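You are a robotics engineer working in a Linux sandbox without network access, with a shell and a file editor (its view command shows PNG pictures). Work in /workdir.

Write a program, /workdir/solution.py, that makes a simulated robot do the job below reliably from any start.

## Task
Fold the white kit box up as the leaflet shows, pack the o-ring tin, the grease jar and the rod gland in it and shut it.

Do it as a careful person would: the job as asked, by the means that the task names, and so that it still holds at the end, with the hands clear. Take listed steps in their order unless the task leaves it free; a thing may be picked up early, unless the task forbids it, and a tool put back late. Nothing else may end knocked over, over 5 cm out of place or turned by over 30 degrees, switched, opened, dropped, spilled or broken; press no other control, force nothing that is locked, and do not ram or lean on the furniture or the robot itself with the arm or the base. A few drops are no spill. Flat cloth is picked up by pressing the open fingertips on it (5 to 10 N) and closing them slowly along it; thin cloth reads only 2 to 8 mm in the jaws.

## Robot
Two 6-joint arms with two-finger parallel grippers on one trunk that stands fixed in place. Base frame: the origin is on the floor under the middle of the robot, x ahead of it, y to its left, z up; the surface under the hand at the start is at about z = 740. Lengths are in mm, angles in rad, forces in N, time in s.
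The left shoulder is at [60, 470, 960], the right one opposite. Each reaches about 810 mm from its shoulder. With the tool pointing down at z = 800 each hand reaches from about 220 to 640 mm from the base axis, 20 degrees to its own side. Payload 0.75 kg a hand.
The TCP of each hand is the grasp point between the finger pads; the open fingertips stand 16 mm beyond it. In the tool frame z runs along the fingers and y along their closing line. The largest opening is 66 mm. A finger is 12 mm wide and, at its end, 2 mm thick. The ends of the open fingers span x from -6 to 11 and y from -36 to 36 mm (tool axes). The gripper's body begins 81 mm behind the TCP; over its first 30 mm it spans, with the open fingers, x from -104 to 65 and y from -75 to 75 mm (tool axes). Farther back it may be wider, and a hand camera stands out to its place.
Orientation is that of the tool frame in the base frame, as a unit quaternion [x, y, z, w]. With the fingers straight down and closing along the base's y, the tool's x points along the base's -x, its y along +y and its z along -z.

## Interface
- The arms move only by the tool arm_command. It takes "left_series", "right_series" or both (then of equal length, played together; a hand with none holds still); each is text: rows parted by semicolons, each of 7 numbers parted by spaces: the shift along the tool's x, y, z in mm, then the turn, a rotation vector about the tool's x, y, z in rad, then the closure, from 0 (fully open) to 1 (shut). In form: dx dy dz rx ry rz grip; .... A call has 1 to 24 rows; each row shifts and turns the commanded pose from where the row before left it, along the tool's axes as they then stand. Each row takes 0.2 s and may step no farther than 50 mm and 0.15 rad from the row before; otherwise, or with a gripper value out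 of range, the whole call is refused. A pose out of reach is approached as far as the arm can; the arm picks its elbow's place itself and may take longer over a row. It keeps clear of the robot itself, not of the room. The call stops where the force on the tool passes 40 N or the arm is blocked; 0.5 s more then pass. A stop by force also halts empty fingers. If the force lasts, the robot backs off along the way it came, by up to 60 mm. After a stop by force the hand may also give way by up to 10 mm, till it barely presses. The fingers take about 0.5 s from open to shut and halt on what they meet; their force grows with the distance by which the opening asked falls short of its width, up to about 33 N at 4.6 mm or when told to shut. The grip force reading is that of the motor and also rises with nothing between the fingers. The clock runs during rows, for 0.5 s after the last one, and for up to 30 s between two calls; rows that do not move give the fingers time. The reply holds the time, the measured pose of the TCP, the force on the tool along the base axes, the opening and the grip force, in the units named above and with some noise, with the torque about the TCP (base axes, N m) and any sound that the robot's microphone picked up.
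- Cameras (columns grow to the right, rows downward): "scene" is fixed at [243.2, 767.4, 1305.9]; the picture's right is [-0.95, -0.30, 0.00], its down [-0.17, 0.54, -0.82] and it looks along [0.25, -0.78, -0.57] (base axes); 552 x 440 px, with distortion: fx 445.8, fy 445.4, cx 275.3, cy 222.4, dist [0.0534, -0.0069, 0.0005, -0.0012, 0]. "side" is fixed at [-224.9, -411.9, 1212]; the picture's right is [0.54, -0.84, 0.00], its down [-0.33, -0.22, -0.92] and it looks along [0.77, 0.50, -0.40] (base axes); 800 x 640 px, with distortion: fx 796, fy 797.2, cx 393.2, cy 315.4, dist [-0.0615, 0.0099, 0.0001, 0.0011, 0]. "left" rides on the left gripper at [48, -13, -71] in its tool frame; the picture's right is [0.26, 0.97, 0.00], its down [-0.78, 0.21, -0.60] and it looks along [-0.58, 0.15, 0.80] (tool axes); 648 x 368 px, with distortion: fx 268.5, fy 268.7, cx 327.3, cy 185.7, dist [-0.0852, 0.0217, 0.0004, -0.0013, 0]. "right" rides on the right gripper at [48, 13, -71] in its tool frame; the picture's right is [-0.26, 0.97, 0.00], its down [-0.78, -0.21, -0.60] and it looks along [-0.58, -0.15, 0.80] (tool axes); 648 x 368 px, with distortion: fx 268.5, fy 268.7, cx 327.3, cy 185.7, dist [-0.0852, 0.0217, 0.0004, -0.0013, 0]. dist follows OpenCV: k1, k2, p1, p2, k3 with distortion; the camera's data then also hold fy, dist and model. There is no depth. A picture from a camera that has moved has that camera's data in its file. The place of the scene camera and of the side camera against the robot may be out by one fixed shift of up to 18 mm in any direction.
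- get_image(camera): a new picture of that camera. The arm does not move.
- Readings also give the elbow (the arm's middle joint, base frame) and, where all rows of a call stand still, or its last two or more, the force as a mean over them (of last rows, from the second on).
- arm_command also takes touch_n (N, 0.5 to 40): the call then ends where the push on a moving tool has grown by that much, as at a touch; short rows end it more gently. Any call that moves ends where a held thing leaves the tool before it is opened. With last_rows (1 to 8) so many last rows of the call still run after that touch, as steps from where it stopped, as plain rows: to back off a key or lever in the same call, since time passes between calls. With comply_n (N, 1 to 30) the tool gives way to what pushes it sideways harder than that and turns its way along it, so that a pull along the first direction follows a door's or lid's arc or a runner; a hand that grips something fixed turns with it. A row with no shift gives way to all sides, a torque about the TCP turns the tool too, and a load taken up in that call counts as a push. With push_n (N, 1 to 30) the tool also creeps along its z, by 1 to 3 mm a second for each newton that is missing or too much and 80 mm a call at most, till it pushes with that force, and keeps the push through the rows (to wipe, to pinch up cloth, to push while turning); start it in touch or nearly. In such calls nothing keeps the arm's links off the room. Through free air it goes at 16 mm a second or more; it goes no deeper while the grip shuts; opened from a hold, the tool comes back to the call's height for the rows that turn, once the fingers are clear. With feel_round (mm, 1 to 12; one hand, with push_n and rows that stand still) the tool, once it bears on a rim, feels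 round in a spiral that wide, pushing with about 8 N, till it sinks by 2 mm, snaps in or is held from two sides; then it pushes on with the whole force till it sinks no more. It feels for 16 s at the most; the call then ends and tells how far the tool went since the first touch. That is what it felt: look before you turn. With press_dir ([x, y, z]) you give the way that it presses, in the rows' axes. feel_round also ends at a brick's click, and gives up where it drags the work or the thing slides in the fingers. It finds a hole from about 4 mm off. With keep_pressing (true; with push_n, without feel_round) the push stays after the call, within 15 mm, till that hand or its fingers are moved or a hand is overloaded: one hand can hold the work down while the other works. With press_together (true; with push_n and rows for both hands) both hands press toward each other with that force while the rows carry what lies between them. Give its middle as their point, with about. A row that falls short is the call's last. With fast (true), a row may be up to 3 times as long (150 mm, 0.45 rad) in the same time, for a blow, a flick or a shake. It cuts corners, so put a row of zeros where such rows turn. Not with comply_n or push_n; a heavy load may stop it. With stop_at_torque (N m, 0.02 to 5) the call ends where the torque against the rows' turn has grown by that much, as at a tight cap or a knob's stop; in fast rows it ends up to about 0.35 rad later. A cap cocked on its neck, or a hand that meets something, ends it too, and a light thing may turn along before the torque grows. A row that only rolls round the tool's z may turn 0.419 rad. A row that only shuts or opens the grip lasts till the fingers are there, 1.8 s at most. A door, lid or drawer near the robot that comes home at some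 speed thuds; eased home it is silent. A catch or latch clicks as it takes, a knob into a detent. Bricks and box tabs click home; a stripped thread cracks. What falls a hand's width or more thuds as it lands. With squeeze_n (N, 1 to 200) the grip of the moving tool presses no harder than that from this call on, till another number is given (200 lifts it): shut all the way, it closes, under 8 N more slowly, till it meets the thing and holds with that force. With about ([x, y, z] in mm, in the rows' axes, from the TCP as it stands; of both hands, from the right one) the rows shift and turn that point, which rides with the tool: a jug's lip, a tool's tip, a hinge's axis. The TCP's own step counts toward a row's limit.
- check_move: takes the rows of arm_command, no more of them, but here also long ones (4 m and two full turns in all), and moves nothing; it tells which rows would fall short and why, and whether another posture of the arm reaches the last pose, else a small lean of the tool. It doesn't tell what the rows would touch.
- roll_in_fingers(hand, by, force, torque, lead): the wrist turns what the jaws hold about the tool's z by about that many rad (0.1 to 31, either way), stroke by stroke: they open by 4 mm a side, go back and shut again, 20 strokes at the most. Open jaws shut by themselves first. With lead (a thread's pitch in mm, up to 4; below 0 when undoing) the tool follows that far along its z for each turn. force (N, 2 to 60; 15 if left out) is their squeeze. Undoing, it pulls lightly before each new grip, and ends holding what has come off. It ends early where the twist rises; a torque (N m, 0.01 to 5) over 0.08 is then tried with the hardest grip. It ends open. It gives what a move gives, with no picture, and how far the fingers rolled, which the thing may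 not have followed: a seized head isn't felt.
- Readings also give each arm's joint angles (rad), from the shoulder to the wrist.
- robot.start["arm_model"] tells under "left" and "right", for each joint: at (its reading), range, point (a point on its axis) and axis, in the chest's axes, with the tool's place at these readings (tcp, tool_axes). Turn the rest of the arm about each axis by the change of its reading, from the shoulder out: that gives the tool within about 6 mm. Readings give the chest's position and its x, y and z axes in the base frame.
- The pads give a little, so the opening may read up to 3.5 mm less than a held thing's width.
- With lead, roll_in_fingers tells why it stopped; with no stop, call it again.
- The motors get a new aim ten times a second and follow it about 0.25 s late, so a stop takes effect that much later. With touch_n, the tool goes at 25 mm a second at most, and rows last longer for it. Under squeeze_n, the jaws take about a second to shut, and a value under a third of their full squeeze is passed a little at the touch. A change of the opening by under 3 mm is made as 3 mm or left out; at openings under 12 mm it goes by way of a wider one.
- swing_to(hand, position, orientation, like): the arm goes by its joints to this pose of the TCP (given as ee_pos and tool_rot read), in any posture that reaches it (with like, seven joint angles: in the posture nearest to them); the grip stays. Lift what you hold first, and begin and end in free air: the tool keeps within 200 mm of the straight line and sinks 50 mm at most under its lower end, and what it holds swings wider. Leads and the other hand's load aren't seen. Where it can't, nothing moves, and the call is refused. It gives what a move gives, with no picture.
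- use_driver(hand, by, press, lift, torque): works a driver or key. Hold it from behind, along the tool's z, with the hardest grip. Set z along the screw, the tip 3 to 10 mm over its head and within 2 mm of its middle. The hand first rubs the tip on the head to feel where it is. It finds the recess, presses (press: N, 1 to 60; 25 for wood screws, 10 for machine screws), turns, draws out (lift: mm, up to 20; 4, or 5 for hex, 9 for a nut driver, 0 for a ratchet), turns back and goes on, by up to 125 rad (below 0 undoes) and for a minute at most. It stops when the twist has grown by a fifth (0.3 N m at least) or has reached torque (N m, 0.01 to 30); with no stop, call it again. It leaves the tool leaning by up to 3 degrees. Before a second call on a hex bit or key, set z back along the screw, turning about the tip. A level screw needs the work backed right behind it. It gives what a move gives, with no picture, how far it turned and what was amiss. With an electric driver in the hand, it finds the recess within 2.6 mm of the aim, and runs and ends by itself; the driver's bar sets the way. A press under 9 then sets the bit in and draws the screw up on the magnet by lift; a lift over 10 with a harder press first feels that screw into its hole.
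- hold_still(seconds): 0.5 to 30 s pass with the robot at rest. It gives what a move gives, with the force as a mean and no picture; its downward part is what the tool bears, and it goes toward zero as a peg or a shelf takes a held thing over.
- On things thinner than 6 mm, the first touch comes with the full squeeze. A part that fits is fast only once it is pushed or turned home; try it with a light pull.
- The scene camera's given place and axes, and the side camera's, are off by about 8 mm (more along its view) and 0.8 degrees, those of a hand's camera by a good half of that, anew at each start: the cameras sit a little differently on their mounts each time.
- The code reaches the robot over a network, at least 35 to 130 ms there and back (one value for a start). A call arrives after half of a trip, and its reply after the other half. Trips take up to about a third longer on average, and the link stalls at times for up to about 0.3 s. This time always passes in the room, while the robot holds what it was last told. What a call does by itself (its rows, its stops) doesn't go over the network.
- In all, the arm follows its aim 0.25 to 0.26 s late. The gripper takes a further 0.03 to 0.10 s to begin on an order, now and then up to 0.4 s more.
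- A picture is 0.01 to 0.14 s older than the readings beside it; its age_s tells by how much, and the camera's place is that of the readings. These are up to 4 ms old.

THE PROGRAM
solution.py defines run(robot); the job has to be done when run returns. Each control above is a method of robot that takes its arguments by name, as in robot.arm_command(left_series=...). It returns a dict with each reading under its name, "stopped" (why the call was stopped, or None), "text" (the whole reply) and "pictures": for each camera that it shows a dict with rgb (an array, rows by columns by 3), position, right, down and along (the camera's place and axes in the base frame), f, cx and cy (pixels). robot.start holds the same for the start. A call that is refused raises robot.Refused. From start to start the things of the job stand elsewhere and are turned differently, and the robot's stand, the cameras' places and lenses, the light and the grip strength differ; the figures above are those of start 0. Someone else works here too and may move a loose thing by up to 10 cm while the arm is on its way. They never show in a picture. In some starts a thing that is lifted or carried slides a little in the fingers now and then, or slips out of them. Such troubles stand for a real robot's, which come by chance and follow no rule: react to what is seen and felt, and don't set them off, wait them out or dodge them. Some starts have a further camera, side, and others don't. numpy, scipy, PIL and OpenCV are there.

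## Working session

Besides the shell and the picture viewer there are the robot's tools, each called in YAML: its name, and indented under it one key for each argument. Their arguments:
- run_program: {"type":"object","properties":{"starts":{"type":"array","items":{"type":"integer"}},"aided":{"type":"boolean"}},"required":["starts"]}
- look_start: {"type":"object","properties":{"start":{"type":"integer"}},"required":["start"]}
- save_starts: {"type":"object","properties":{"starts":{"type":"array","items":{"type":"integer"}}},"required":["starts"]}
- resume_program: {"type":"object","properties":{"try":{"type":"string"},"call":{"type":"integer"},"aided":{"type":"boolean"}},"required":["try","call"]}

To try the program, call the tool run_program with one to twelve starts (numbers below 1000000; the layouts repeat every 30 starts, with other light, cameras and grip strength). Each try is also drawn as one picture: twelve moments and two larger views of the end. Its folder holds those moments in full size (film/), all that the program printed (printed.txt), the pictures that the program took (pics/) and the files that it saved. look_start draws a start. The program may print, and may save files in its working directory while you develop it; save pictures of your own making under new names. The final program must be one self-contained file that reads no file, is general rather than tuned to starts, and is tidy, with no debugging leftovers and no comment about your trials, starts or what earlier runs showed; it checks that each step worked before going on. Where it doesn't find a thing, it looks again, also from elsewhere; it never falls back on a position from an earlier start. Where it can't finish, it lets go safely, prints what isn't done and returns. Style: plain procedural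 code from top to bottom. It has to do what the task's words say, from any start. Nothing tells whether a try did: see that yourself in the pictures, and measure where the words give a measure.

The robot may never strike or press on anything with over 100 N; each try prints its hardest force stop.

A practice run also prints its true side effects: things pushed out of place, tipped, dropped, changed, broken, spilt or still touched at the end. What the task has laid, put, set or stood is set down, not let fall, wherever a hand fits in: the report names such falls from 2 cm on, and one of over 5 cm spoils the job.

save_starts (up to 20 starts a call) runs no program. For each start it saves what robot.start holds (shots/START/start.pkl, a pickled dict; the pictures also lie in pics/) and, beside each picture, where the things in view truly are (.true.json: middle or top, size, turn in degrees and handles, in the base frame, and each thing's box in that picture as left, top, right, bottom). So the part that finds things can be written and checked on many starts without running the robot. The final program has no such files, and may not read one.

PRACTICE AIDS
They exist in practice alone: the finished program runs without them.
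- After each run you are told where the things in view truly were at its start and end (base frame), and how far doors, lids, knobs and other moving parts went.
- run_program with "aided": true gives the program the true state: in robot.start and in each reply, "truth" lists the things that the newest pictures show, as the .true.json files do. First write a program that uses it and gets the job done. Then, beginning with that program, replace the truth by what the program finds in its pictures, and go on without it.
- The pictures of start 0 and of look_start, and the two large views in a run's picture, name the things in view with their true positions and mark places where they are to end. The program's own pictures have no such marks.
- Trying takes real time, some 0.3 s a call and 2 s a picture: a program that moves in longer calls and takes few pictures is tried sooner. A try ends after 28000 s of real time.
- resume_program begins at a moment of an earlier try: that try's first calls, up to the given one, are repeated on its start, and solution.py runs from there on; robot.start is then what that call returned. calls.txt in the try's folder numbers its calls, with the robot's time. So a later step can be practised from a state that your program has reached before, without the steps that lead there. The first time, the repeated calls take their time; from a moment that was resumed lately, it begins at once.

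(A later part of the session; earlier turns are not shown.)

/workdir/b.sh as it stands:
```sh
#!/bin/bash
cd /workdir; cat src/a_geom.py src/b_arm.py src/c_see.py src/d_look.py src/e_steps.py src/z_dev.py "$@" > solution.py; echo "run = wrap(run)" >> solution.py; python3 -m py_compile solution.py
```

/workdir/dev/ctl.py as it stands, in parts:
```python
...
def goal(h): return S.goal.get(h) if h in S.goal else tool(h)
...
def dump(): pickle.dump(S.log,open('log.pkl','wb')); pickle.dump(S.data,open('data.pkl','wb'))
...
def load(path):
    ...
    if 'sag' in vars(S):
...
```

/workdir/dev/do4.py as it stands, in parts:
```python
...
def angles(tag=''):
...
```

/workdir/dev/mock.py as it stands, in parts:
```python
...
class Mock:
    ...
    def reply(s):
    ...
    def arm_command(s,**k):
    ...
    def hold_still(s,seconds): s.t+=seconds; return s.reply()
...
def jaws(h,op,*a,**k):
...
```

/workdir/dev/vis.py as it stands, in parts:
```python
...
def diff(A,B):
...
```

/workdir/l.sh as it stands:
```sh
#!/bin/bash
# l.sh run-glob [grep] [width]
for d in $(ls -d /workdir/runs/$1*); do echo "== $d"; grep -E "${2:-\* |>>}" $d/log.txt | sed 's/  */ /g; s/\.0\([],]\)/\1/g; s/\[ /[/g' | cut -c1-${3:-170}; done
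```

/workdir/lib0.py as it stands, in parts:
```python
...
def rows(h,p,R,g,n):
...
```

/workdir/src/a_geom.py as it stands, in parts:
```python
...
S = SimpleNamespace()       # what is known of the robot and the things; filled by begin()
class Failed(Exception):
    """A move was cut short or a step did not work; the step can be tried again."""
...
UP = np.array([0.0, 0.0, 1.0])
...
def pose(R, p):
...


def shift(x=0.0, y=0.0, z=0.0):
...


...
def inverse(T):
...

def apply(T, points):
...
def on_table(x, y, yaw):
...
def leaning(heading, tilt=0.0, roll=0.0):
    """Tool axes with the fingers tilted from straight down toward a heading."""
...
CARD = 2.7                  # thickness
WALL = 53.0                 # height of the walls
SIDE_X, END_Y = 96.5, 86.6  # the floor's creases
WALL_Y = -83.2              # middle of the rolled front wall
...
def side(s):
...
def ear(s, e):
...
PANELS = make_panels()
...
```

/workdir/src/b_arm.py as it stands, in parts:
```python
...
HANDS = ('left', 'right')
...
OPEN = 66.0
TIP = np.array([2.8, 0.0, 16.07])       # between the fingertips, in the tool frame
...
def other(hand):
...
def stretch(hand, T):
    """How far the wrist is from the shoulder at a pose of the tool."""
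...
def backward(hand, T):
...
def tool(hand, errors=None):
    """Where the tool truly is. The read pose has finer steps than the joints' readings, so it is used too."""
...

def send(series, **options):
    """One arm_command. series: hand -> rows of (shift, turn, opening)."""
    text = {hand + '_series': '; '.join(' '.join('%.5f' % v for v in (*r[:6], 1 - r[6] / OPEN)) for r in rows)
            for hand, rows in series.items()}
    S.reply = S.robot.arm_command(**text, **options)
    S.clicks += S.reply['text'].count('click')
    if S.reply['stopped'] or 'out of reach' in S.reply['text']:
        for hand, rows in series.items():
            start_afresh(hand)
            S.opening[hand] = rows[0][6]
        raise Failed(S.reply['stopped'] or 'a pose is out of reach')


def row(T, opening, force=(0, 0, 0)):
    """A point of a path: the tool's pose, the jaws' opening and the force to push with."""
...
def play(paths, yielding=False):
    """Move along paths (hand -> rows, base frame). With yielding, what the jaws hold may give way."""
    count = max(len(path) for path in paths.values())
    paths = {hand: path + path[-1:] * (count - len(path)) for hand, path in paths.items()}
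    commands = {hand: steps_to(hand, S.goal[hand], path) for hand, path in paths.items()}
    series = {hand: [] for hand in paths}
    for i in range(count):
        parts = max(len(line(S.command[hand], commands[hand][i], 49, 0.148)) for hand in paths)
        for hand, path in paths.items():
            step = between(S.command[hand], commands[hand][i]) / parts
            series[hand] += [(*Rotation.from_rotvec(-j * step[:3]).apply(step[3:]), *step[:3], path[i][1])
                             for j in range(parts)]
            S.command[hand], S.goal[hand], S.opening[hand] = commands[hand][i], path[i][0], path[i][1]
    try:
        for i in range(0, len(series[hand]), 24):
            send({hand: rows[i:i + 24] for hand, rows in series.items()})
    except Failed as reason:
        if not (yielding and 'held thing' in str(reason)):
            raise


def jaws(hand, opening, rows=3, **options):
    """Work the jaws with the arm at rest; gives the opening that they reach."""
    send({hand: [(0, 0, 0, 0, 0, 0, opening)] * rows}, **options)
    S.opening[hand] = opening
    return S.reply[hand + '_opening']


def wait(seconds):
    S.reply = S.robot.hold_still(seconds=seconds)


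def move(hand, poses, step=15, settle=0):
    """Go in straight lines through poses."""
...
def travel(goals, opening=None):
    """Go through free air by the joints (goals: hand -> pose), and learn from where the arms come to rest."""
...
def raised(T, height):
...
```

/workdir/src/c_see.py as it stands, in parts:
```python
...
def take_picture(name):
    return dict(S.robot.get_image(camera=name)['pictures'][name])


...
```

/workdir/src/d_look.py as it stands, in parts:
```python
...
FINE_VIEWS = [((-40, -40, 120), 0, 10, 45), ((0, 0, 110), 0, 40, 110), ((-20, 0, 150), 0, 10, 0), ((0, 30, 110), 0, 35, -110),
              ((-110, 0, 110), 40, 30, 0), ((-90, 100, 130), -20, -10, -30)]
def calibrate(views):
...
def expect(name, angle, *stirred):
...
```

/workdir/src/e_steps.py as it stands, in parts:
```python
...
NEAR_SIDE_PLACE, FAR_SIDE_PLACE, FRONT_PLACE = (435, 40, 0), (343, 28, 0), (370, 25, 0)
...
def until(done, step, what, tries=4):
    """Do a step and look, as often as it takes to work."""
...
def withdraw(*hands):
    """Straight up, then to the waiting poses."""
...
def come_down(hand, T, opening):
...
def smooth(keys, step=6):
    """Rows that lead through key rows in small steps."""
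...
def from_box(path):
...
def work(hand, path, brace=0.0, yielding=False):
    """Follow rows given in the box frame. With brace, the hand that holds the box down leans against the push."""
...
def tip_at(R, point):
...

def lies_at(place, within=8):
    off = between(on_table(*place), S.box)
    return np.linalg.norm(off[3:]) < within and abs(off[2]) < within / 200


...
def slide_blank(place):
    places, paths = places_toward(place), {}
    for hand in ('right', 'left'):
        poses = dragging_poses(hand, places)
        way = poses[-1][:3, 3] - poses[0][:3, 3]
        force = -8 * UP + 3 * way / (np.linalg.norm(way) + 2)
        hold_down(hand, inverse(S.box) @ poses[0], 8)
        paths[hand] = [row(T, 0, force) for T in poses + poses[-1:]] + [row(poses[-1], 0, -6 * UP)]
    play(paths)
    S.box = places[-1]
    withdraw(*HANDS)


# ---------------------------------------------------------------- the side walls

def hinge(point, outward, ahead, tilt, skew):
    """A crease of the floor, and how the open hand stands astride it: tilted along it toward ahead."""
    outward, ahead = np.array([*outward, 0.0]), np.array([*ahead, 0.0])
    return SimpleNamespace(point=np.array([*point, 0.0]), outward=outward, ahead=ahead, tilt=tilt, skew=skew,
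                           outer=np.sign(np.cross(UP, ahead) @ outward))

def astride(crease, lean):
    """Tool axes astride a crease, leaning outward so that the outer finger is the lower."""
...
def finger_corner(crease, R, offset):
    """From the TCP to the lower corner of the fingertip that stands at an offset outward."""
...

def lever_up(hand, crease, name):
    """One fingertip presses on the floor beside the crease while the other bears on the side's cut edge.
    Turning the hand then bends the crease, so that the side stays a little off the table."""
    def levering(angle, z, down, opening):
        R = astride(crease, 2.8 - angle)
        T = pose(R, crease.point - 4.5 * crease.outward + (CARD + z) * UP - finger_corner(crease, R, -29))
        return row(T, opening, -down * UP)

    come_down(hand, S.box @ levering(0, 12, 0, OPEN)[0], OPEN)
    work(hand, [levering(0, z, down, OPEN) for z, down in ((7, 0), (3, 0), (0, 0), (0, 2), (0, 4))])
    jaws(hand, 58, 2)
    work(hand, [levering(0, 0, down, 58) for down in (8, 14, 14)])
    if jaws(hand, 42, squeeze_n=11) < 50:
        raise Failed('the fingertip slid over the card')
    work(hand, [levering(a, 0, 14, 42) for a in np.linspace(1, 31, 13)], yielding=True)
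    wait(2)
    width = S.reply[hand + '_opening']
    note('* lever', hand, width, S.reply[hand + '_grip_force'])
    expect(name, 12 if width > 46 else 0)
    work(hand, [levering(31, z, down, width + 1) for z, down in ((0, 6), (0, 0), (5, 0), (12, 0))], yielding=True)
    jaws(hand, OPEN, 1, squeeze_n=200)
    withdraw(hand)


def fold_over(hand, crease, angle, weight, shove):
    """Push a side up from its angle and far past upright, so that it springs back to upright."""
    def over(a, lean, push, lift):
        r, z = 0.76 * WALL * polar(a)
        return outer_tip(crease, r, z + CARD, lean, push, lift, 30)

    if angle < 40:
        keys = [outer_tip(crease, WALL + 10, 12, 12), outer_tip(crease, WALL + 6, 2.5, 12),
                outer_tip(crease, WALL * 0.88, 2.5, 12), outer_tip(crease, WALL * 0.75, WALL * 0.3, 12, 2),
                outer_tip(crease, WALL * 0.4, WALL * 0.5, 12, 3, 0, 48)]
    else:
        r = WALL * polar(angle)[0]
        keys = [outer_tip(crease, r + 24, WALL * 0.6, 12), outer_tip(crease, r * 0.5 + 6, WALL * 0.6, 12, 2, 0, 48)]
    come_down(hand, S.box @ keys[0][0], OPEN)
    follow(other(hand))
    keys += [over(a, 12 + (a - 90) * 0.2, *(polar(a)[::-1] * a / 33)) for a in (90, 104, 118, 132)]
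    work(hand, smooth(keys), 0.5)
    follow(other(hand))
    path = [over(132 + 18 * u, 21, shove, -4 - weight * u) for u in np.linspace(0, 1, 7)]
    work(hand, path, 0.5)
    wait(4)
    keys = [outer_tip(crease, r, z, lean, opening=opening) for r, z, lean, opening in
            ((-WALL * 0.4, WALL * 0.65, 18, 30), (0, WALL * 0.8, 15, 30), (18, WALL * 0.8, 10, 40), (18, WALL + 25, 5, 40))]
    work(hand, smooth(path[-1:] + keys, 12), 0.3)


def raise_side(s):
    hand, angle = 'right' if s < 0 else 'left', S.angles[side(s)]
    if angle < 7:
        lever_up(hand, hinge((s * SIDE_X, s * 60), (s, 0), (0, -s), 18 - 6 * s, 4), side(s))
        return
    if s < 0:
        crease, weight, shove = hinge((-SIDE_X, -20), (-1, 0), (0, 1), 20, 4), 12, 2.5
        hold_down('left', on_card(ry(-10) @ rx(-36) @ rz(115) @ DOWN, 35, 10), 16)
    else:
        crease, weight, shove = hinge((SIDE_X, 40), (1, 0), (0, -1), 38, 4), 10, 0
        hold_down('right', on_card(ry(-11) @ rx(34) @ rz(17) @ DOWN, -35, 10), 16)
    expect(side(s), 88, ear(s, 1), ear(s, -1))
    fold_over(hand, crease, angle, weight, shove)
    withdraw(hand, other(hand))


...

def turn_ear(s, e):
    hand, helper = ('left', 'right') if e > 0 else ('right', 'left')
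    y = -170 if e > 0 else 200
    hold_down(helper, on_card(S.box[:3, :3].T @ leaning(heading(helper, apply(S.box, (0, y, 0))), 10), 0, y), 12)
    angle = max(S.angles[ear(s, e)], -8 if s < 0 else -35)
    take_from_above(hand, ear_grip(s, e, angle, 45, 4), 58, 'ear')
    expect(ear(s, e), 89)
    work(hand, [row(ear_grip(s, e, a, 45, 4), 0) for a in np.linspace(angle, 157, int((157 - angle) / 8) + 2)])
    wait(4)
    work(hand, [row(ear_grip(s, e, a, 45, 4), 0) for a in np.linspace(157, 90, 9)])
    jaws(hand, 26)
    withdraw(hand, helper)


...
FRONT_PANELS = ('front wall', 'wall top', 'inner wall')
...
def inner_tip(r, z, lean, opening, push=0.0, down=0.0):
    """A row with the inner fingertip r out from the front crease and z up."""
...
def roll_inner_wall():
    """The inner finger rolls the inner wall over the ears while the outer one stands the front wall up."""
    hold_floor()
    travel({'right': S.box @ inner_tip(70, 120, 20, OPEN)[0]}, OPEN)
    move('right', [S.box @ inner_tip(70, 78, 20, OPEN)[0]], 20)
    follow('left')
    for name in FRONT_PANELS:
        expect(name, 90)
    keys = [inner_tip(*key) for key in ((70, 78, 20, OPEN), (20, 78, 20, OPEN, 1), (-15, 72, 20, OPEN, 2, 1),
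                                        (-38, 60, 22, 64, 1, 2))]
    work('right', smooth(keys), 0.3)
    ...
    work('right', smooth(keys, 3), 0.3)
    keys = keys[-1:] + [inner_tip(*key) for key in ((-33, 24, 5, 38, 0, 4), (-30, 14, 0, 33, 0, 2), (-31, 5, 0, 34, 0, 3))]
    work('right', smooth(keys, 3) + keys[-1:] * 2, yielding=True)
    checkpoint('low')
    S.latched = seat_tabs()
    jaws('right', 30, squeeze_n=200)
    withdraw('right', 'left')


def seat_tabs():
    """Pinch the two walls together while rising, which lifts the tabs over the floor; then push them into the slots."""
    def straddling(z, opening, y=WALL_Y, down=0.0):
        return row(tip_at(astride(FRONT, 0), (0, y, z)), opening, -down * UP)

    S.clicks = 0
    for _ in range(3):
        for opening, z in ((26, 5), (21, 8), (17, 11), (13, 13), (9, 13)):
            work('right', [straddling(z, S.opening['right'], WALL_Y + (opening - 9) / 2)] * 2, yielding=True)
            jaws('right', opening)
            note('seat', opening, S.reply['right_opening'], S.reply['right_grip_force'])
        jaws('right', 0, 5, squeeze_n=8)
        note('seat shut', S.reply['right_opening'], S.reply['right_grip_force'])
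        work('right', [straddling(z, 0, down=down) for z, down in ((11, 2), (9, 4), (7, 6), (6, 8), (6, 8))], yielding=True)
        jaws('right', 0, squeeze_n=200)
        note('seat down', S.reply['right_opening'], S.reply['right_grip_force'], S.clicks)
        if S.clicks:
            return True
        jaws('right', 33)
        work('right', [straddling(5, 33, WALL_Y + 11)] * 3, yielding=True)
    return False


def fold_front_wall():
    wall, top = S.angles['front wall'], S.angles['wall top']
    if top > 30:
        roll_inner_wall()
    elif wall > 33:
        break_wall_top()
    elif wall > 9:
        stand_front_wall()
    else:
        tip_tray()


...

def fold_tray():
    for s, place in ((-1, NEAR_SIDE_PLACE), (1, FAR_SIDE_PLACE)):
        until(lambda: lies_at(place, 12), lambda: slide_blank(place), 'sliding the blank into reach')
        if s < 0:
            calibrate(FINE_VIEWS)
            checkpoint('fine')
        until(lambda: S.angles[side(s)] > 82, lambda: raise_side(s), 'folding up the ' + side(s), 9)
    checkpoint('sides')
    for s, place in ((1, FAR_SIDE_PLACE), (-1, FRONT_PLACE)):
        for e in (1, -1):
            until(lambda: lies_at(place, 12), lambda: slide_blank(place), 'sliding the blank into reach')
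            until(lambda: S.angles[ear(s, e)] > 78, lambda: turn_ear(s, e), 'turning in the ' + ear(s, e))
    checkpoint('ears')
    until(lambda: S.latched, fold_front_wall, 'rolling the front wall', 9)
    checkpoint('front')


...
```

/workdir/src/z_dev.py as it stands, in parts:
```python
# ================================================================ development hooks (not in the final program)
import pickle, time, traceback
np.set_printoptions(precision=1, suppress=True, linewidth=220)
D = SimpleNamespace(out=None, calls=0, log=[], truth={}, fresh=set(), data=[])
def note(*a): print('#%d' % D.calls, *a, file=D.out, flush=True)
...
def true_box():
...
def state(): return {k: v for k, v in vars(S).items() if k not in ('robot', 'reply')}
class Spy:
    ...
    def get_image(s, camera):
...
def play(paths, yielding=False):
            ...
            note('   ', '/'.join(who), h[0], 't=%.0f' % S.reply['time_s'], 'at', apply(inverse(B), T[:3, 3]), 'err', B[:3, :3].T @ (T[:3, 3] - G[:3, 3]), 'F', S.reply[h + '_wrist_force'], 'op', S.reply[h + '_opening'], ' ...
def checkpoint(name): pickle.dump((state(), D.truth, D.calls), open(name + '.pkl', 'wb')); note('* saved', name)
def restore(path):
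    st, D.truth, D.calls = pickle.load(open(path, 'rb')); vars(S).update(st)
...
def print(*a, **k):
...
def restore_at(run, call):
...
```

```bash
cd /workdir; ./l.sh 058
```

```text
== /workdir/runs/058_start9
#379 * low [90.3, 97.4, 53.9] yend -53.9 [360, 33, 741] 0 op 35.0 0.1 tip [-0.1 -70.5 4.3] clicks 0 []
#381 * sq 7 [89.5, 97.1, 55.3] yend -54.9 [361, 33, 741] 0 op 32.7 6.1 tip [-0.6 -70.6 4.3] clicks 0 []
#383 * sq 9 [89.3, 97.1, 55.6] yend -55.1 [361, 33, 741] 0 op 32.7 5.5 tip [-0.4 -70.6 4.2] clicks 0 []
#385 * sq 11 [88.7, 96.7, 57.6] yend -56.5 [361, 33, 741] 0 op 31.2 8.9 tip [0.2 -70.9 4.1] clicks 0 []
#387 * sq 13 [88.8, 96.7, 60.6] yend -59.0 [361, 34, 741] 0 op 28.7 10.3 tip [0.7 -72.4 4.2] clicks 0 []
#389 * sq 16 [88.8, 96.7, 61.6] yend -59.9 [362, 34, 741] 0 op 27.7 13.8 tip [-0.1 -72.5 4.2] clicks 0 []
#391 * sq 20 [88.9, 95.4, 65] yend -61.7 [362, 35, 741] 0 op 25.8 18.8 tip [0.1 -73.8 4.4] clicks 0 []
#393 * wait [88.9, 94.2, 66.7] yend -62.1 [362, 35, 741] 0 op 25.5 17.6 tip [0.2 -73.7 4.4] clicks 0 []
#395 * sq 8 [88.9, 93.8, 67.2] yend -62.2 [362, 35, 741] 0 op 25.6 7.1 tip [0.3 -73.6 4.3] clicks 0 []
#397 * sq 5 [88.9, 93.7, 67.3] yend -62.2 [362, 35, 741] 0 op 25.6 7.0 tip [0.3 -73.6 4.3] clicks 0 []
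#399 * sq 4 [88.9, 93.7, 67.4] yend -62.3 [362, 36, 741] 0 op 25.8 3.8 tip [0.4 -74.4 4.3] clicks 0 []
#401 * sq 3 [88.9, 93.7, 67.4] yend -62.3 [362, 36, 741] 0 op 25.8 3.7 tip [0.4 -74.4 4.3] clicks 0 []
#403 * sq 2 [88.9, 93.6, 67.4] yend -62.2 [362, 36, 741] 0 op 25.8 3.2 tip [0.4 -74.4 4.3] clicks 0 []
#405 * sq 1 [88.9, 93.6, 67.4] yend -62.2 [362, 36, 741] 0 op 25.8 3.5 tip [0.5 -74.4 4.3] clicks 0 []
#407 * sq 8 [88.9, 93.6, 67.4] yend -62.2 [362, 36, 741] 0 op 25.6 6.7 tip [0.5 -74.3 4.3] clicks 0 []
#409 * down 4 [88.9, 93.6, 67.4] yend -62.2 [362, 36, 741] 0 op 25.6 6.5 tip [0.4 -74.3 4.3] clicks 0 []
#411 * down 8 [88.9, 93.6, 67.4] yend -62.2 [362, 36, 741] 0 op 25.8 5.8 tip [0.5 -74.3 4.2] clicks 0 []
#413 * down 12 [88.9, 93.6, 67.4] yend -62.2 [362, 36, 741] 0 op 25.8 6.4 tip [0.4 -74.4 4.2] clicks 0 []
#415 * down 16 [88.9, 93.6, 67.5] yend -62.3 [362, 36, 741] 0 op 25.8 6.3 tip [0.4 -74.4 4.1] clicks 0 []
#418 * hard [90, 70.8, 109.3] yend -80.2 [362, 44, 742] 0 op 8.4 24.0 tip [0.1 -82.1 4.8] clicks 0 []
#420 * open [87.5, 68.5, 84.9] yend -56.4 [362, 33, 742] 0 op 31.5 3.0 tip [0.1 -71. 4.6] clicks 0 []
#420 * end sim 674 real 45 Sun Dec 27 09:42:51 2026
```

```bash
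cd /workdir; python3 - <<'E'
import re
s=open('src/z_dev.py').read()
s=s.replace("def checkpoint(name): pickle.dump((state(), D.truth, D.calls), open(name + '.pkl', 'wb')); note('* saved', name)",
"def checkpoint(name):\n    name += '2' * os.path.exists(name + '.pkl'); pickle.dump((state(), D.truth, D.calls), open(name + '.pkl', 'wb')); note('* saved', name)").replace("import pickle, time,","import os, pickle, time,")
open('src/z_dev.py','w').write(s)
E
cat > dev/x2h.py <<'E'
def fine(tag):
    D.fresh=set(); take_picture('scene')
    if 'inner wall' not in D.fresh or 'wall top' not in D.fresh: take_picture('left')
    t=D.truth; a=[t[n]['now'] for n in FRONT_PANELS]
    y=-86.6+52.9*-np.cos(np.radians(a[0]))-6.9*np.cos(np.radians(a[0]+a[1]))-53.8*np.cos(np.radians(sum(a)))
    note('*', tag, *a, 'yend %.1f'%y, *t['white kit box']['centre'], t['white kit box']['tilt'], 'op', S.reply['right_opening'], S.reply['right_grip_force'], 'tip', apply(inverse(true_box())@tool('right'), TIP), 'c', S.clicks, *[n for n in FRONT_PANELS if n not in D.fresh])
def tj(*a, **k):
    try: jaws('right', *a, **k)
    except Failed as e: pass
E
cat > dev/x2.py <<'E'
def seat_tabs():
    move('left', [raised(S.goal['left'], 40)]); fine('low')
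    tj(0, 5); fine('hard'); checkpoint('hard')
    tj(0, 6, squeeze_n=5); fine('sq5')
    wait(3); fine('wait')
    tj(13, 4, squeeze_n=200); fine('13')
    wait(3); fine('wait')
    tj(0, 10, squeeze_n=5); fine('sq5')
    T = S.goal['right']
    for f in (4, 8, 12, 16):
        play({'right': [row(T, 0, -f * UP)] * 5}, True); fine('down %d' % f)
    play({'right': [row(T, 0)] * 2}, True)
    tj(13, 4, squeeze_n=200); fine('13')
    tj(17, 4); fine('17')
    tj(21, 4); fine('21')
    raise SystemExit
def run(robot):
    S.robot, S.reply = robot, robot.start; restore_at('055_start9', 340); S.box = true_box()
    for n in PANELS:
        if n in D.truth and n != 'floor': S.angles[n] = D.truth[n]['now']
    try: roll_inner_wall()
    except SystemExit: pass
E
./b.sh src/y_truth.py dev/x2h.py dev/x2.py
```

```text
(no output)
```

resume_program:
  try: "055_start9"
  call: 340
  aided: true

```text
start 9: the program ran to its end; ended at 653 s after 38 calls; force stops 0; side effects: kit box is still touched; picture: runs/059_start9/film.png
truly, at the start (base frame, mm): white kit box middle [426.0, 88.0, 741.0], turned 15.0 degrees; o-ring tin middle [428.0, -270.0, 751.0], turned 169.0 degrees; white kit box inside top [426.0, 89.0, 743.0], turned 15.0 degrees; grease jar middle [597.0, -193.0, 752.0], turned -136.0 degrees; rod gland middle [559.0, -109.0, 751.0], turned -141.0 degrees; white kit box left side middle [307.0, 56.0, 741.0], turned to 0.0 degrees (shut 90.0, open 0.0); white kit box left front ear middle [337.0, -53.0, 741.0], turned to -0.0 degrees (shut 90.0, open 0.0); white kit box left back ear middle [278.0, 165.0, 741.0], turned to 0.0 degrees (shut 90.0, open 0.0); white kit box inner wall middle [471.0, -79.0, 741.0], turned to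 -0.0 degrees (shut 90.0, open 0.0); white kit box wall top middle [463.0, -50.0, 741.0], turned to -0.0 degrees (shut 90.0, open 0.0); white kit box front wall middle [456.0, -22.0, 741.0], turned to -0.0 degrees (shut 90.0, open 0.0); white kit box back wall middle [397.0, 197.0, 741.0], turned to -0.0 degrees (shut 90.0, open 0.0); white kit box left lid wing middle [259.0, 276.0, 741.0], turned to 0.0 degrees (shut 90.0, open 0.0); white kit box right side middle [545.0, 120.0, 741.0], turned to 0.0 degrees (shut 90.0, open 0.0); white kit box lid middle [369.0, 302.0, 741.0], turned to 0.0 degrees (shut 90.0, open 0.0); white kit box right front ear middle [574.0, 11.0, 741.0], turned to -0.0 degrees (shut 90.0, open 0.0)
truly, at the end (base frame, mm): white kit box middle [361.0, 44.0, 741.0], turned 1.0 degrees; o-ring tin middle [428.0, -270.0, 751.0], turned 169.0 degrees; white kit box inside top [361.0, 45.0, 743.0], turned 1.0 degrees; grease jar middle [560.0, -263.0, 752.0], turned -141.0 degrees; rod gland middle [335.0, -263.0, 751.0], turned -81.0 degrees; white kit box front wall middle [363.0, -43.0, 768.0], turned to 89.6 degrees (shut 90.0, open 0.0); white kit box inner wall middle [362.0, -36.0, 770.0], turned to 99.0 degrees (shut 90.0, open 0.0); white kit box wall top middle [362.0, -40.0, 795.0], turned to 80.2 degrees (shut 90.0, open 0.0); white kit box right front ear middle [430.0, -39.0, 768.0], turned to 89.6 degrees (shut 90.0, open 0.0); white kit box left front ear middle [295.0, -41.0, 768.0], turned to 89.6 degrees (shut 90.0, open 0.0); white kit box right back ear middle [427.0, 128.0, 768.0], turned to 89.7 degrees (shut 90.0, open 0.0); white kit box left back ear middle [293.0, 126.0, 768.0], turned to 89.6 degrees (shut 90.0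, open 0.0); white kit box back wall middle [359.0, 157.0, 741.0], turned to -0.0 degrees (shut 90.0, open 0.0); white kit box right side middle [457.0, 45.0, 768.0], turned to 90.3 degrees (shut 90.0, open 0.0); white kit box left side middle [265.0, 42.0, 768.0], turned to 90.1 degrees (shut 90.0, open 0.0); white kit box lid middle [357.0, 265.0, 741.0], turned to -0.0 degrees (shut 90.0, open 0.0)
truly, parts that move: white kit box left side turns from 90 (shut) to 0 (open) degrees: 0 at the start, 0 to 159.5 on the way, 90.1 at the end; white kit box left front ear turns from 90 (shut) to 0 (open) degrees: -0 at the start, -73.4 to 156.8 on the way, 89.6 at the end; white kit box left back ear turns from 90 (shut) to 0 (open) degrees: 0 at the start, -73.3 to 156.7 on the way, 89.6 at the end; white kit box inner wall turns from 90 (shut) to 0 (open) degrees: -0 at the start, -0.1 to 110.3 on the way, 99 at the end; white kit box wall top turns from 90 (shut) to 0 (open) degrees: -0 at the start, -0.3 to 98.4 on the way, 80.2 at the end; white kit box front wall turns from 90 (shut) to 0 (open) degrees: -0 at the start, -0.2 to 90.5 on the way, 89.6 at the end; white kit box back wall turns from 90 (shut) to 0 (open) degrees: -0 at the start, -2.7 to 0.1 on the way, -0 at the end; white kit box left lid wing turns from 90 (shut) to 0 (open) degrees: 0 at the start, 0 to 0.5 on the way, 0.4 at the end
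```

```bash
cd /workdir; ./l.sh 059
```

```text
== /workdir/runs/059_start9
#349 * saved low
#351 * low 90.2 97.3 55.0 yend -54.7 360.0 34.0 741.0 0 op 34.4 0.6 tip [0.2 -71.3 4.2] c 0
#353 * hard 90.0 69.8 110.3 yend -80.2 361.0 44.0 742.0 0 op 8.2 32.9 tip [0.4 -81.9 4.3] c 0
#353 * saved hard
#355 * sq5 90.0 70.5 109.6 yend -80.2 361.0 44.0 742.0 0 op 8.7 7.0 tip [0.4 -81.8 4.3] c 0
#357 * wait 89.9 71.1 109.0 yend -80.2 361.0 44.0 742.0 0 op 8.7 8.0 tip [0.5 -81.8 4.2] c 0
#359 * 13 89.7 75.5 103.5 yend -79.0 361.0 45.0 742.0 0 op 12.7 0.1 tip [1.1 -83.3 4.6] c 0
#361 * wait 89.7 76.1 103.0 yend -79.1 361.0 45.0 742.0 0 op 12.9 0.1 tip [1. -83.3 4.5] c 0
#363 * sq5 89.7 77.8 102.6 yend -80.2 361.0 44.0 741.0 0 op 9.1 5.0 tip [0.8 -82.3 4.5] c 0
#365 * down 4 89.7 78.5 101.8 yend -80.1 361.0 44.0 741.0 0 op 9.1 4.2 tip [0.8 -82.3 4.3] c 0
#367 * down 8 89.7 79.1 101.3 yend -80.2 361.0 44.0 741.0 0 op 9.1 4.5 tip [0.8 -82.3 4.3] c 0
#369 * down 12 89.7 80.0 100.3 yend -80.1 361.0 44.0 741.0 0 op 8.9 4.3 tip [1. -82.1 4. ] c 0
#371 * down 16 89.7 80.2 100.2 yend -80.2 361.0 44.0 741.0 0 op 9.1 4.6 tip [0.9 -82.1 4.1] c 0
#374 * 13 89.6 80.1 99.0 yend -79.0 361.0 44.0 742.0 0 op 13.1 0.0 tip [1.1 -82.6 4.6] c 0
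#376 * 17 89.6 80.2 99.0 yend -79.1 361.0 44.0 741.0 0 op 17.1 0.0 tip [1. -82.5 4.5] c 0
#378 * 21 89.6 80.2 99.0 yend -79.1 361.0 44.0 741.0 0 op 21.1 0.1 tip [1.5 -82.7 4.6] c 0
#378 * end sim 653 real 37 Sun Dec 27 09:49:54 2026
```

```bash
cd /workdir; python3 - <<'E'
import pickle,glob,numpy as np
for f in sorted(glob.glob('runs/05[2-5]*/data.pkl')):
    d=pickle.load(open(f,'rb'))
    print(f,[round(max(x[h+'_grip_force'] for x in d),1) for h in('left','right')])
E
```

```text
runs/052_start0/data.pkl [26.5, 33.0]
runs/052_start12/data.pkl [27.0, 33.2]
runs/052_start21/data.pkl [26.5, 33.6]
runs/052_start7/data.pkl [26.6, 33.6]
runs/053_start0/data.pkl [7.4, 0.3]
runs/054_start0/data.pkl [26.1, 33.3]
runs/054_start12/data.pkl [26.8, 33.7]
runs/054_start21/data.pkl [26.5, 33.5]
runs/054_start3/data.pkl [26.4, 33.5]
runs/055_start0/data.pkl [26.1, 32.9]
runs/055_start21/data.pkl [26.3, 33.1]
runs/055_start9/data.pkl [33.2, 33.5]
```

```bash
cd /workdir; python3 - <<'E'
s=open('src/e_steps.py').read()
a=s.index("def lever_up("); b=s.index("def fold_over(")
s=s[:a]+'''def lever_up(s):
    """At each end of a side, one fingertip presses on the floor while the other bears on the cut edge.
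    Turning both hands then bends the crease, so that the side stays a little off the table."""
    creases = {'right': hinge((s * SIDE_X, -70), (s, 0), (0, 1), 24, 4), 'left': hinge((s * SIDE_X, 70), (s, 0), (0, -1), 24, 4)}

    def levering(hand, angle, z, down, opening):
        R = astride(creases[hand], 2.8 - angle)
        point = creases[hand].point + (-4.5 * s, 0, CARD + z)
        return row(pose(R, point - finger_corner(creases[hand], R, -29)), opening, -down * UP)

    def both(keys, openings, yielding=False):
        play({hand: from_box([levering(hand, *key, openings[hand]) for key in keys]) for hand in HANDS}, yielding)

    for hand in HANDS:
        come_down(hand, S.box @ levering(hand, 0, 12, 0, OPEN)[0], OPEN)
    both([(0, 7, 0), (0, 3, 0), (0, 0, 0), (0, 0, 2), (0, 0, 4)], S.opening)
    for hand in HANDS:
        jaws(hand, 58, 2)
    both([(0, 0, 8), (0, 0, 13), (0, 0, 13)], S.opening)
    for hand in HANDS:
        jaws(hand, 42, squeeze_n=9)
    note('* pinched', [S.reply[hand + '_opening'] for hand in HANDS])
    for angles in (np.linspace(1, 21, 9), np.linspace(23, 33, 5)):
        both([(angle, 0, 13) for angle in angles], S.opening, yielding=True)
    wait(2)
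    widths = {hand: S.reply[hand + '_opening'] + 1 for hand in HANDS}
    note('* lever', widths)
    expect(side(s), 12 if max(widths.values()) > 47 else 0)
    both([(33, 0, 6), (33, 0, 0), (33, 5, 0), (33, 12, 0)], widths, yielding=True)
    for hand in HANDS:
        jaws(hand, OPEN, 1, squeeze_n=200)
    withdraw(*HANDS)


'''+s[b:]
s=s.replace("""        lever_up(hand, hinge((s * SIDE_X, s * 60), (s, 0), (0, -s), 18 - 6 * s, 4), side(s))
""","""        lever_up(s)
""")
a=s.index("    work('right', smooth(keys, 3) + keys[-1:] * 2, yielding=True)\n    checkpoint('low')"); b=s.index("def fold_front_wall(")
s=s[:a]+'''    work('right', smooth(keys, 3) + keys[-1:] * 2, yielding=True)
    withdraw('left')
    checkpoint('low')
    seat_tabs()


def straddle_front_wall():
    """Come down round both layers of a front wall whose tabs have sprung out."""
    T = S.box @ inner_tip(-57, 5, 0, OPEN)[0]
    come_down('right', raised(T, 62), OPEN)
    move('right', [T], 8)
    seat_tabs()


def seat_tabs():
    """Pinch the two layers together. As the jaws ease, the tabs catch in the floor's slots; a push from above seats them."""
    S.clicks = 0
    for name in FRONT_PANELS:
        expect(name, 90)
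    for _ in range(2):
        for _ in range(4):
            closed = jaws('right', 0, 6) < 11
            jaws('right', 13 if closed else S.reply['right_opening'] + 5)
            wait(2)
            note('* seat', closed, S.reply['right_opening'], S.reply['right_grip_force'], S.clicks)
            if closed:
                break
    middle = apply(inverse(S.box) @ tool('right'), TIP)
    S.box = S.box @ shift(y=middle[1] - WALL_Y)
    jaws('right', 26)
    move('right', [raised(S.goal['right'], 85)])
    top = tip_at(leaning(90), (0, WALL_Y + 2, WALL + CARD + 0.5))
    travel({'right': S.box @ raised(top, 30)}, 0)
    work('right', [row(raised(top, z), 0) for z in (20, 12, 6, 3)] + [row(top, 0, -down * UP) for down in (0, 4, 9, 14, 18, 18, 18)])
    wait(1)
    note('* pressed', S.clicks)
    S.latched = S.clicks > 0
    withdraw('right')


'''+s[b:]
s=s.replace("""    if top > 30:
        roll_inner_wall()""","""    if wall > 75 and top + S.angles['inner wall'] > 115:
        straddle_front_wall()
    elif top > 30:
        roll_inner_wall()""")
open('src/e_steps.py','w').write(s)

s=open('src/b_arm.py').read()
s=s.replace('''def send(series, **options):
    """One arm_command. series: hand -> rows of (shift, turn, opening)."""''','''def heard(reply):
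    S.clicks += reply['text'].count('click')
    return reply


def send(series, yielding=False, **options):
    """One arm_command. series: hand -> rows of (shift, turn, opening). With yielding, what the jaws hold may give way."""''')
s=s.replace('''    S.reply = S.robot.arm_command(**text, **options)
    S.clicks += S.reply['text'].count('click')
''','''    S.reply = heard(S.robot.arm_command(**text, **options))
''')
s=s.replace('''        raise Failed(S.reply['stopped'] or 'a pose is out of reach')
''','''        reason = S.reply['stopped'] or 'a pose is out of reach'
        if not (yielding and 'held thing' in reason):
            raise Failed(reason)
        return False
    return True
''')
s=s.replace('''    try:
        for i in range(0, len(series[hand]), 24):
            send({hand: rows[i:i + 24] for hand, rows in series.items()})
    except Failed as reason:
        if not (yielding and 'held thing' in str(reason)):
            raise
''','''    for i in range(0, len(series[hand]), 24):
        if not send({hand: rows[i:i + 24] for hand, rows in series.items()}, yielding):
            break
''')
s=s.replace('''(hand -> rows, base frame). With yielding, what the jaws hold may give way."""''','''(hand -> rows, base frame)."""''')
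s=s.replace("send({hand: [(0, 0, 0, 0, 0, 0, opening)] * rows}, **options)","send({hand: [(0, 0, 0, 0, 0, 0, opening)] * rows}, True, **options)")
s=s.replace("S.reply = S.robot.hold_still(seconds=seconds)","S.reply = heard(S.robot.hold_still(seconds=seconds))")
open('src/b_arm.py','w').write(s)
s=open('src/c_see.py').read()
s=s.replace("dict(S.robot.get_image(camera=name)['pictures'][name])","dict(heard(S.robot.get_image(camera=name))['pictures'][name])")
open('src/c_see.py','w').write(s)
E
cat dev/mock.py; python3 dev/mock.py 0 9 2>&1 | tail -30 | cut -c1-200
```

```text
import sys,pickle,json,glob,traceback
from scipy.spatial import cKDTree, ConvexHull
for f in sorted(glob.glob('/workdir/src/[a-e]_*.py')): exec(open(f).read())
np.set_printoptions(precision=0,suppress=True,linewidth=200)
BODY=[((-32,32),(-75,75),(-92,-81)),((-108,-55),(-25,25),(-138,-92)),((-60,-25),(-18,18),(-135,-110)),((28,65),(-22,22),(-92,-66)),((-28,28),(-32,32),(-225,-92))]
def corners(b): return np.array([[x,y,z] for x in b[0] for y in b[1] for z in b[2]],float)
def fingerhull(s): return np.array([(x,s*yy,z) for x,yy,z in[(-2.1,0,16),(7.7,0,16),(7.7,2,16),(-2.1,2,16),(-27,6,-50),(23,6,-50),(23,28,-50),(-27,28,-50),(-22,5,-81),(20,5,-81),(20,28,-81),(-22,28,-81)]])
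def surf(V,st):
    out=[]
    for t in ConvexHull(V).simplices:
        a,b,c=V[t]; n=int(max(np.linalg.norm(a-b),np.linalg.norm(a-c),np.linalg.norm(c-b))/st)+1
        out+=[a+(b-a)*i/n+(c-a)*j/n for i in range(n+1) for j in range(n+1-i)]
    P=np.array(out); return P[np.unique(np.round(P/st),axis=0,return_index=True)[1]]
BP=np.vstack([surf(corners(b),14) for b in BODY]); FP={s:surf(fingerhull(s),10) for s in(1,-1)}
def handpts(T,op): return apply(T,np.vstack([BP]+[FP[s]+[0,s*op/2,0] for s in(1,-1)]))
GR={}
for n,(_,_,_,P) in PANELS.items():
    G=np.stack(np.meshgrid(np.arange(P[:,0].min(),P[:,0].max()+.1,6),np.arange(P[:,1].min(),P[:,1].max()+.1,6)),-1).reshape(-1,2)
    G=G[[cv2.pointPolygonTest(P.astype(np.float32),tuple(map(float,g)),False)>=0 for g in G]]; GR[n]=np.c_[G,np.full(len(G),1.35)]
def boxpts(): return np.vstack([apply(S.box@panel_pose(n,S.angles),G) for n,G in GR.items()])
def plate(P): return np.linalg.norm(np.maximum(np.c_[P[:,0]-180,np.maximum(P[:,2]-833,783-P[:,2])],0),axis=1).min()
def leaflet(P): return ((630+(P[:,2]-740)*0.36-P[:,0])*0.94).min()
class Mock:
    t=0
    def reply(s):
        r={'stopped':None,'text':'click','time_s':s.t}
        for h in HANDS:
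            T=S.goal[h]; q=backward(h,T); r[h+'_joint angles']=np.insert(q,2,0); r[h+'_ee_pos']=T[:3,3]; r[h+'_tool_rot']=Rotation.from_matrix(T[:3,:3]).as_quat(); r[h+'_opening']=58; r[h+'_grip_force']=0
        return r
    def arm_command(s,**k):
        for a,v in k.items():
            if a.endswith('series'):
                R=np.array([[float(x) for x in r.split()] for r in v.split(';')]); assert len(R)<=24 and np.linalg.norm(R[:,:3],axis=1).max()<=50 and np.linalg.norm(R[:,3:6],axis=1).max()<=.15 and R[:,6].min()>=0 and R[:,6].max()<=1,R; n=len(R)
        s.t+=.2*n+.6; return s.reply()
    def hold_still(s,seconds): s.t+=seconds; return s.reply()
def note(*a): pass
def checkpoint(n): pass
def look():
    for s in (1,-1):
        for e in (1,-1):
            if S.angles[side(s)]>80 and S.angles[ear(s,e)]==0: S.angles[ear(s,e)]=-25
def glance(h): pass
def find_items(): pass
def find_item_below(n): pass
def learn_from_blank(h): pass
def box_doubt(): return [1,1,1]
def bare_table(name, point): return float(point[1] > -290 and point[0] > 330 and point[0] < 575)
def pinch(*a): jaws(a[0],0)
_jaws=jaws
def jaws(h,op,*a,**k):
    _jaws(h,op,*a,**k); f=sys._getframe(1).f_locals; return ITEMS[f['name']][0] if f.get('name') in ITEMS else 58
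def survey():
    travel(READY); calibrate(COARSE_VIEWS)
_play=play; STAT={}
def play(paths,yielding=False):
    who=[f.name for f in traceback.extract_stack()[:-1] if f.name not in('work','until','<lambda>','run','<module>')]; tr=who[-1]=='travel'; who='/'.join(who[1:] or who)
    KB=cKDTree(boxpts()) if tr else None
    for h,p in paths.items():
        o=other(h); po=paths.get(o,[row(S.goal[o],S.opening[o])]); m={}; Q=np.degrees([backward(h,S.goal[h])]+[backward(h,T) for T,_,_ in p])
        m['d']=580-max(stretch(h,T) for T,_,_ in p); m['q5']=min(Q[:,4].min()-12,124-Q[:,4].max()); m['q46']=170-abs(Q[:,[3,5]]).max(); m['jump']=20-abs(np.diff(Q,axis=0)).max(); m['q2']=min(68-Q[:,1].max(),Q[:,1].min()+100)
        for i in list(range(0,len(p),2))+[len(p)-1]:
            P=handpts(*p[i][:2]); up=lambda k,v:m.__setitem__(k,min(m.get(k,1e9),v))
            up('plate',plate(P)-15); up('leaf',leaflet(P)-15); up('hand',cKDTree(handpts(*po[min(i,len(po)-1)][:2])).query(P[::2],distance_upper_bound=80)[0].min()-25)
            if tr: up('box',KB.query(P,distance_upper_bound=60)[0].min()-15)
            if not any(w in who for w in('pick_up','put_down')):
                for n,c in S.items.items():
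                    if not in_box(n): up('item',np.hypot(np.maximum(np.linalg.norm(P[:,:2]-c[:2],axis=1)-ITEMS[n][0]/2,0),np.maximum(P[:,2]-764,0)).min()-8)
        for k,v in m.items():
            if v<0: STAT.setdefault((who,h[0],k),{})[CUR]=min(v,STAT.get((who,h[0],k),{}).get(CUR,0))
    _play(paths,yielding)
_park=park
def park(n):
    a=S.items[n].copy(); t=best_grip(n); _park(n); print('   park',n,a[:2],S.items[n][:2],np.round(t))
_begin=begin
def begin(r):
    _begin(r); S.box=on_table(*TR['white kit box']['centre'][:2],TR['white kit box']['yaw']); S.items={n:np.array([*TR[n]['centre'][:2],740.]) for n in ITEMS}
for CUR in [int(a) for a in sys.argv[1:]] or range(30):
    TR={t['name']:t for f in glob.glob(f'/workdir/shots/{CUR}/pics/*.true.json') for t in json.load(open(f))['things']}
    r=Mock(); r.start=pickle.load(open(f'/workdir/shots/{CUR}/start.pkl','rb'))
    if any(n not in TR for n in ITEMS): print(CUR,'missing'); continue
    print(CUR); run(r); print('   t',r.t)
for k,v in STAT.items(): print(*k,{a:round(b) for a,b in v.items()} if len(v)<8 else (len(v),round(min(v.values()))))
The box is folded, packed and shut.
   t 912.6000000000007
9
   park grease jar [ 597. -193.] [ 560. -262.] [27. 12.]
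   park rod gland [ 559. -109.] [ 335. -262.] [36. 16.]
The box is folded, packed and shut.
   t 936.2000000000007
raise_side/lever_up/both l hand {0: -5, 9: -5}
raise_side/lever_up/both r hand {0: -5, 9: -5}
raise_side/lever_up/withdraw/move r hand {0: -10, 9: -10}
raise_side/lever_up/both l q5 {0: -7, 9: -7}
raise_side/lever_up/both l jump {0: -19, 9: -19}
raise_side/lever_up/both r q5 {0: -1, 9: -1}
raise_side/lever_up/withdraw/move l q5 {0: -6, 9: -6}
raise_side/lever_up/withdraw/move r q5 {0: 0, 9: 0}
raise_side/hold_down/come_down/move r q5 {0: -1, 9: -1}
raise_side/hold_down r q5 {0: -2, 9: -2}
raise_side/fold_over r q5 {0: -2, 9: -2}
raise_side/withdraw/move r q5 {0: -2, 9: -2}
turn_ear r d {0: -2, 9: -2}
fold_front_wall/stand_front_wall r hand {0: -1, 9: -1}
fold_front_wall/break_wall_top r jump {0: -12, 9: -12}
fold_front_wall/break_wall_top r hand {0: -7, 9: -7}
fold_front_wall/break_wall_top l hand {0: -7, 9: -7}
fold_front_wall/roll_inner_wall r hand {0: -2, 9: -2}
pack_and_check/pack/pick_up/move r leaf {0: -20}
pack_and_check/pack/put_down/move r leaf {0: -15}
park_next/park/park/pick_up/move r leaf {9: -19}
park_next/park/park/put_down/move r leaf {9: -15}
park_next/park/park/put_down/travel r leaf {9: -2}
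```

```bash
cd /workdir; cat > dev/q2.py <<'E'
import glob
for f in sorted(glob.glob('/workdir/src/[a-e]_*.py')): exec(open(f).read())
np.set_printoptions(precision=0,suppress=True,linewidth=200)
for s,place in((-1,NEAR_SIDE_PLACE),(1,FAR_SIDE_PLACE)):
  B=on_table(*place)
  for hand,e in(('right',-1),('left',1)):
    for tilt in(12,18,24,30,36):
        c=hinge((s*SIDE_X,e*72),(s,0),(0,-e),tilt,4); Q=[];d=[]
        for a in np.linspace(0,33,12):
            R=astride(c,2.8-a); T=B@pose(R,c.point+(-4.5*s,0,CARD)-finger_corner(c,R,-29)); Q.append(np.degrees(backward(hand,T))); d.append(stretch(hand,T))
        Q=np.array(Q); print(s,hand,tilt,'d',round(d[0]),round(d[-1]),'q4',Q[[0,-1],3],'q5',Q[[0,-1],4],'min',round(Q[:,4].min()),'q6',Q[[0,-1],5],'jump',round(abs(np.diff(Q,axis=0)).max()))
E
python3 dev/q2.py
```

```text
-1 right 12 d 468 548 q4 [ 8. 30.] q5 [38. 78.] min 38 q6 [-42. -53.] jump 4
-1 right 18 d 451 531 q4 [17. 35.] q5 [31. 72.] min 31 q6 [-51. -58.] jump 4
-1 right 24 d 434 515 q4 [31. 41.] q5 [25. 67.] min 25 q6 [-66. -64.] jump 4
-1 right 30 d 420 499 q4 [51. 48.] q5 [22. 63.] min 22 q6 [-87. -70.] jump 4
-1 right 36 d 406 483 q4 [74. 56.] q5 [23. 59.] min 23 q6 [-111.  -78.] jump 6
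-1 left 12 d 402 492 q4 [12. 29.] q5 [30. 71.] min 30 q6 [-52. -64.] jump 4
-1 left 18 d 386 477 q4 [26. 35.] q5 [24. 67.] min 24 q6 [-67. -69.] jump 4
-1 left 24 d 372 462 q4 [46. 41.] q5 [21. 64.] min 21 q6 [-88. -75.] jump 4
-1 left 30 d 359 447 q4 [69. 48.] q5 [22. 61.] min 22 q6 [-112.  -81.] jump 6
-1 left 36 d 348 433 q4 [87. 56.] q5 [26. 59.] min 26 q6 [-133.  -89.] jump 7
1 right 12 d 564 490 q4 [ 12. -38.] q5 [61. 29.] min 29 q6 [-48.  -6.] jump 8
1 right 18 d 548 474 q4 [ 18. -40.] q5 [54. 20.] min 20 q6 [-53.  -4.] jump 11
1 right 24 d 533 458 q4 [ 26. -45.] q5 [47. 11.] min 11 q6 [-61.  -1.] jump 20
1 right 30 d 519 446 q4 [ 36. -77.] q5 [42.  2.] min 2 q6 [-71.  30.] jump 83
1 right 36 d 507 435 q4 [ 48. 148.] q5 [39.  8.] min 7 q6 [-84. 163.] jump 329
1 left 12 d 528 447 q4 [ 13. -46.] q5 [54. 22.] min 22 q6 [-54.  -1.] jump 10
1 left 18 d 513 431 q4 [ 21. -52.] q5 [48. 13.] min 13 q6 [-61.   4.] jump 17
1 left 24 d 499 417 q4 [ 30. -75.] q5 [43.  5.] min 5 q6 [-71.  26.] jump 49
1 left 30 d 486 406 q4 [ 41. 164.] q5 [40.  6.] min 4 q6 [-82. 144.] jump 313
1 left 36 d 475 397 q4 [ 53. 145.] q5 [39. 14.] min 13 q6 [-94. 161.] jump 342
```

```bash
cd /workdir; python3 - <<'E'
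s=open('src/e_steps.py').read()
s=s.replace("""    creases = {'right': hinge((s * SIDE_X, -70), (s, 0), (0, 1), 24, 4), 'left': hinge((s * SIDE_X, 70), (s, 0), (0, -1), 24, 4)}
""","""    creases = {hand: hinge((s * SIDE_X, e * 74), (s, 0), (0, -e), 23 - e, 4) for hand, e in zip(HANDS, (1, -1))}
""")
s=s.replace("""def raise_side(s):
    hand, angle = 'right' if s < 0 else 'left', S.angles[side(s)]
    if angle < 7:
        lever_up(s)
        return
    if s < 0:""","""def stand_side(s):
    hand, angle = 'right' if s < 0 else 'left', S.angles[side(s)]
    if s < 0:""")
s=s.replace("""    fold_over(hand, crease, angle, weight, shove)
    withdraw(hand, other(hand))
""","""    fold_over(hand, crease, angle, weight, shove)
    withdraw(hand, other(hand))


def raise_side(s):
    flat = S.angles[side(s)] < 7
    if blank_lies_at(NEAR_SIDE_PLACE if s < 0 else FRONT_PLACE if flat else FAR_SIDE_PLACE):
        lever_up(s) if flat else stand_side(s)
""")
s=s.replace("""    S.box = places[-1]
    withdraw(*HANDS)
""","""    S.box = places[-1]
    withdraw(*HANDS)


def blank_lies_at(place):
    \"\"\"Whether the blank is where the next move needs it; if not, it is slid there, to be looked at again.\"\"\"
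    if lies_at(place):
        return True
    slide_blank(place)
    return False
""")
s=s.replace("def lies_at(place, within=8):","def lies_at(place, within=12):").replace(", 12), lambda",") , lambda").replace(") , lambda","), lambda")
a=s.index("def fold_tray"); b=s.index("    checkpoint('ears')")
s=s[:a]+'''def fold_tray():
    until(lambda: lies_at(NEAR_SIDE_PLACE), lambda: slide_blank(NEAR_SIDE_PLACE), 'sliding the blank into reach')
    calibrate(FINE_VIEWS)
    checkpoint('fine')
    for s in (-1, 1):
        until(lambda: S.angles[side(s)] > 82, lambda: raise_side(s), 'folding up the ' + side(s), 12)
    checkpoint('sides')
    for s in (1, -1):
        for e in (1, -1):
            until(lambda: S.angles[ear(s, e)] > 78, lambda: turn_ear(s, e), 'turning in the ' + ear(s, e), 7)
'''+s[b:]
s=s.replace("""def turn_ear(s, e):
""","""def turn_ear(s, e):
    if not blank_lies_at(FAR_SIDE_PLACE if s > 0 else FRONT_PLACE):
        return
""")
open('src/e_steps.py','w').write(s)
E
grep -n "lies_at" src/e_steps.py; python3 dev/mock.py 0 2>&1 | grep -E "lever|t " | cut -c1-200; ./b.sh src/y_truth.py
```

```text
120:def lies_at(place, within=12):
166:def blank_lies_at(place):
168:    if lies_at(place):
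277:    if blank_lies_at(NEAR_SIDE_PLACE if s < 0 else FRONT_PLACE if flat else FAR_SIDE_PLACE):
302:    if not blank_lies_at(FAR_SIDE_PLACE if s > 0 else FRONT_PLACE):
712:    until(lambda: lies_at(NEAR_SIDE_PLACE), lambda: slide_blank(NEAR_SIDE_PLACE), 'sliding the blank into reach')
727:    until(lambda: lies_at(LID_PLACE), lambda: carry_box(LID_PLACE), 'moving the box into reach')
735:    until(lambda: lies_at(PACKING_PLACE), lambda: carry_box(PACKING_PLACE), 'moving the box to the items')
   t 933.6000000000008
raise_side/lever_up/both l hand {0: -4}
raise_side/lever_up/both r hand {0: -2}
raise_side/lever_up/withdraw/move r hand {0: -7}
raise_side/lever_up/both l q5 {0: -4}
raise_side/lever_up/both l jump {0: -1}
raise_side/lever_up/both r q5 {0: -1}
raise_side/lever_up/withdraw/move l q5 {0: -3}
```

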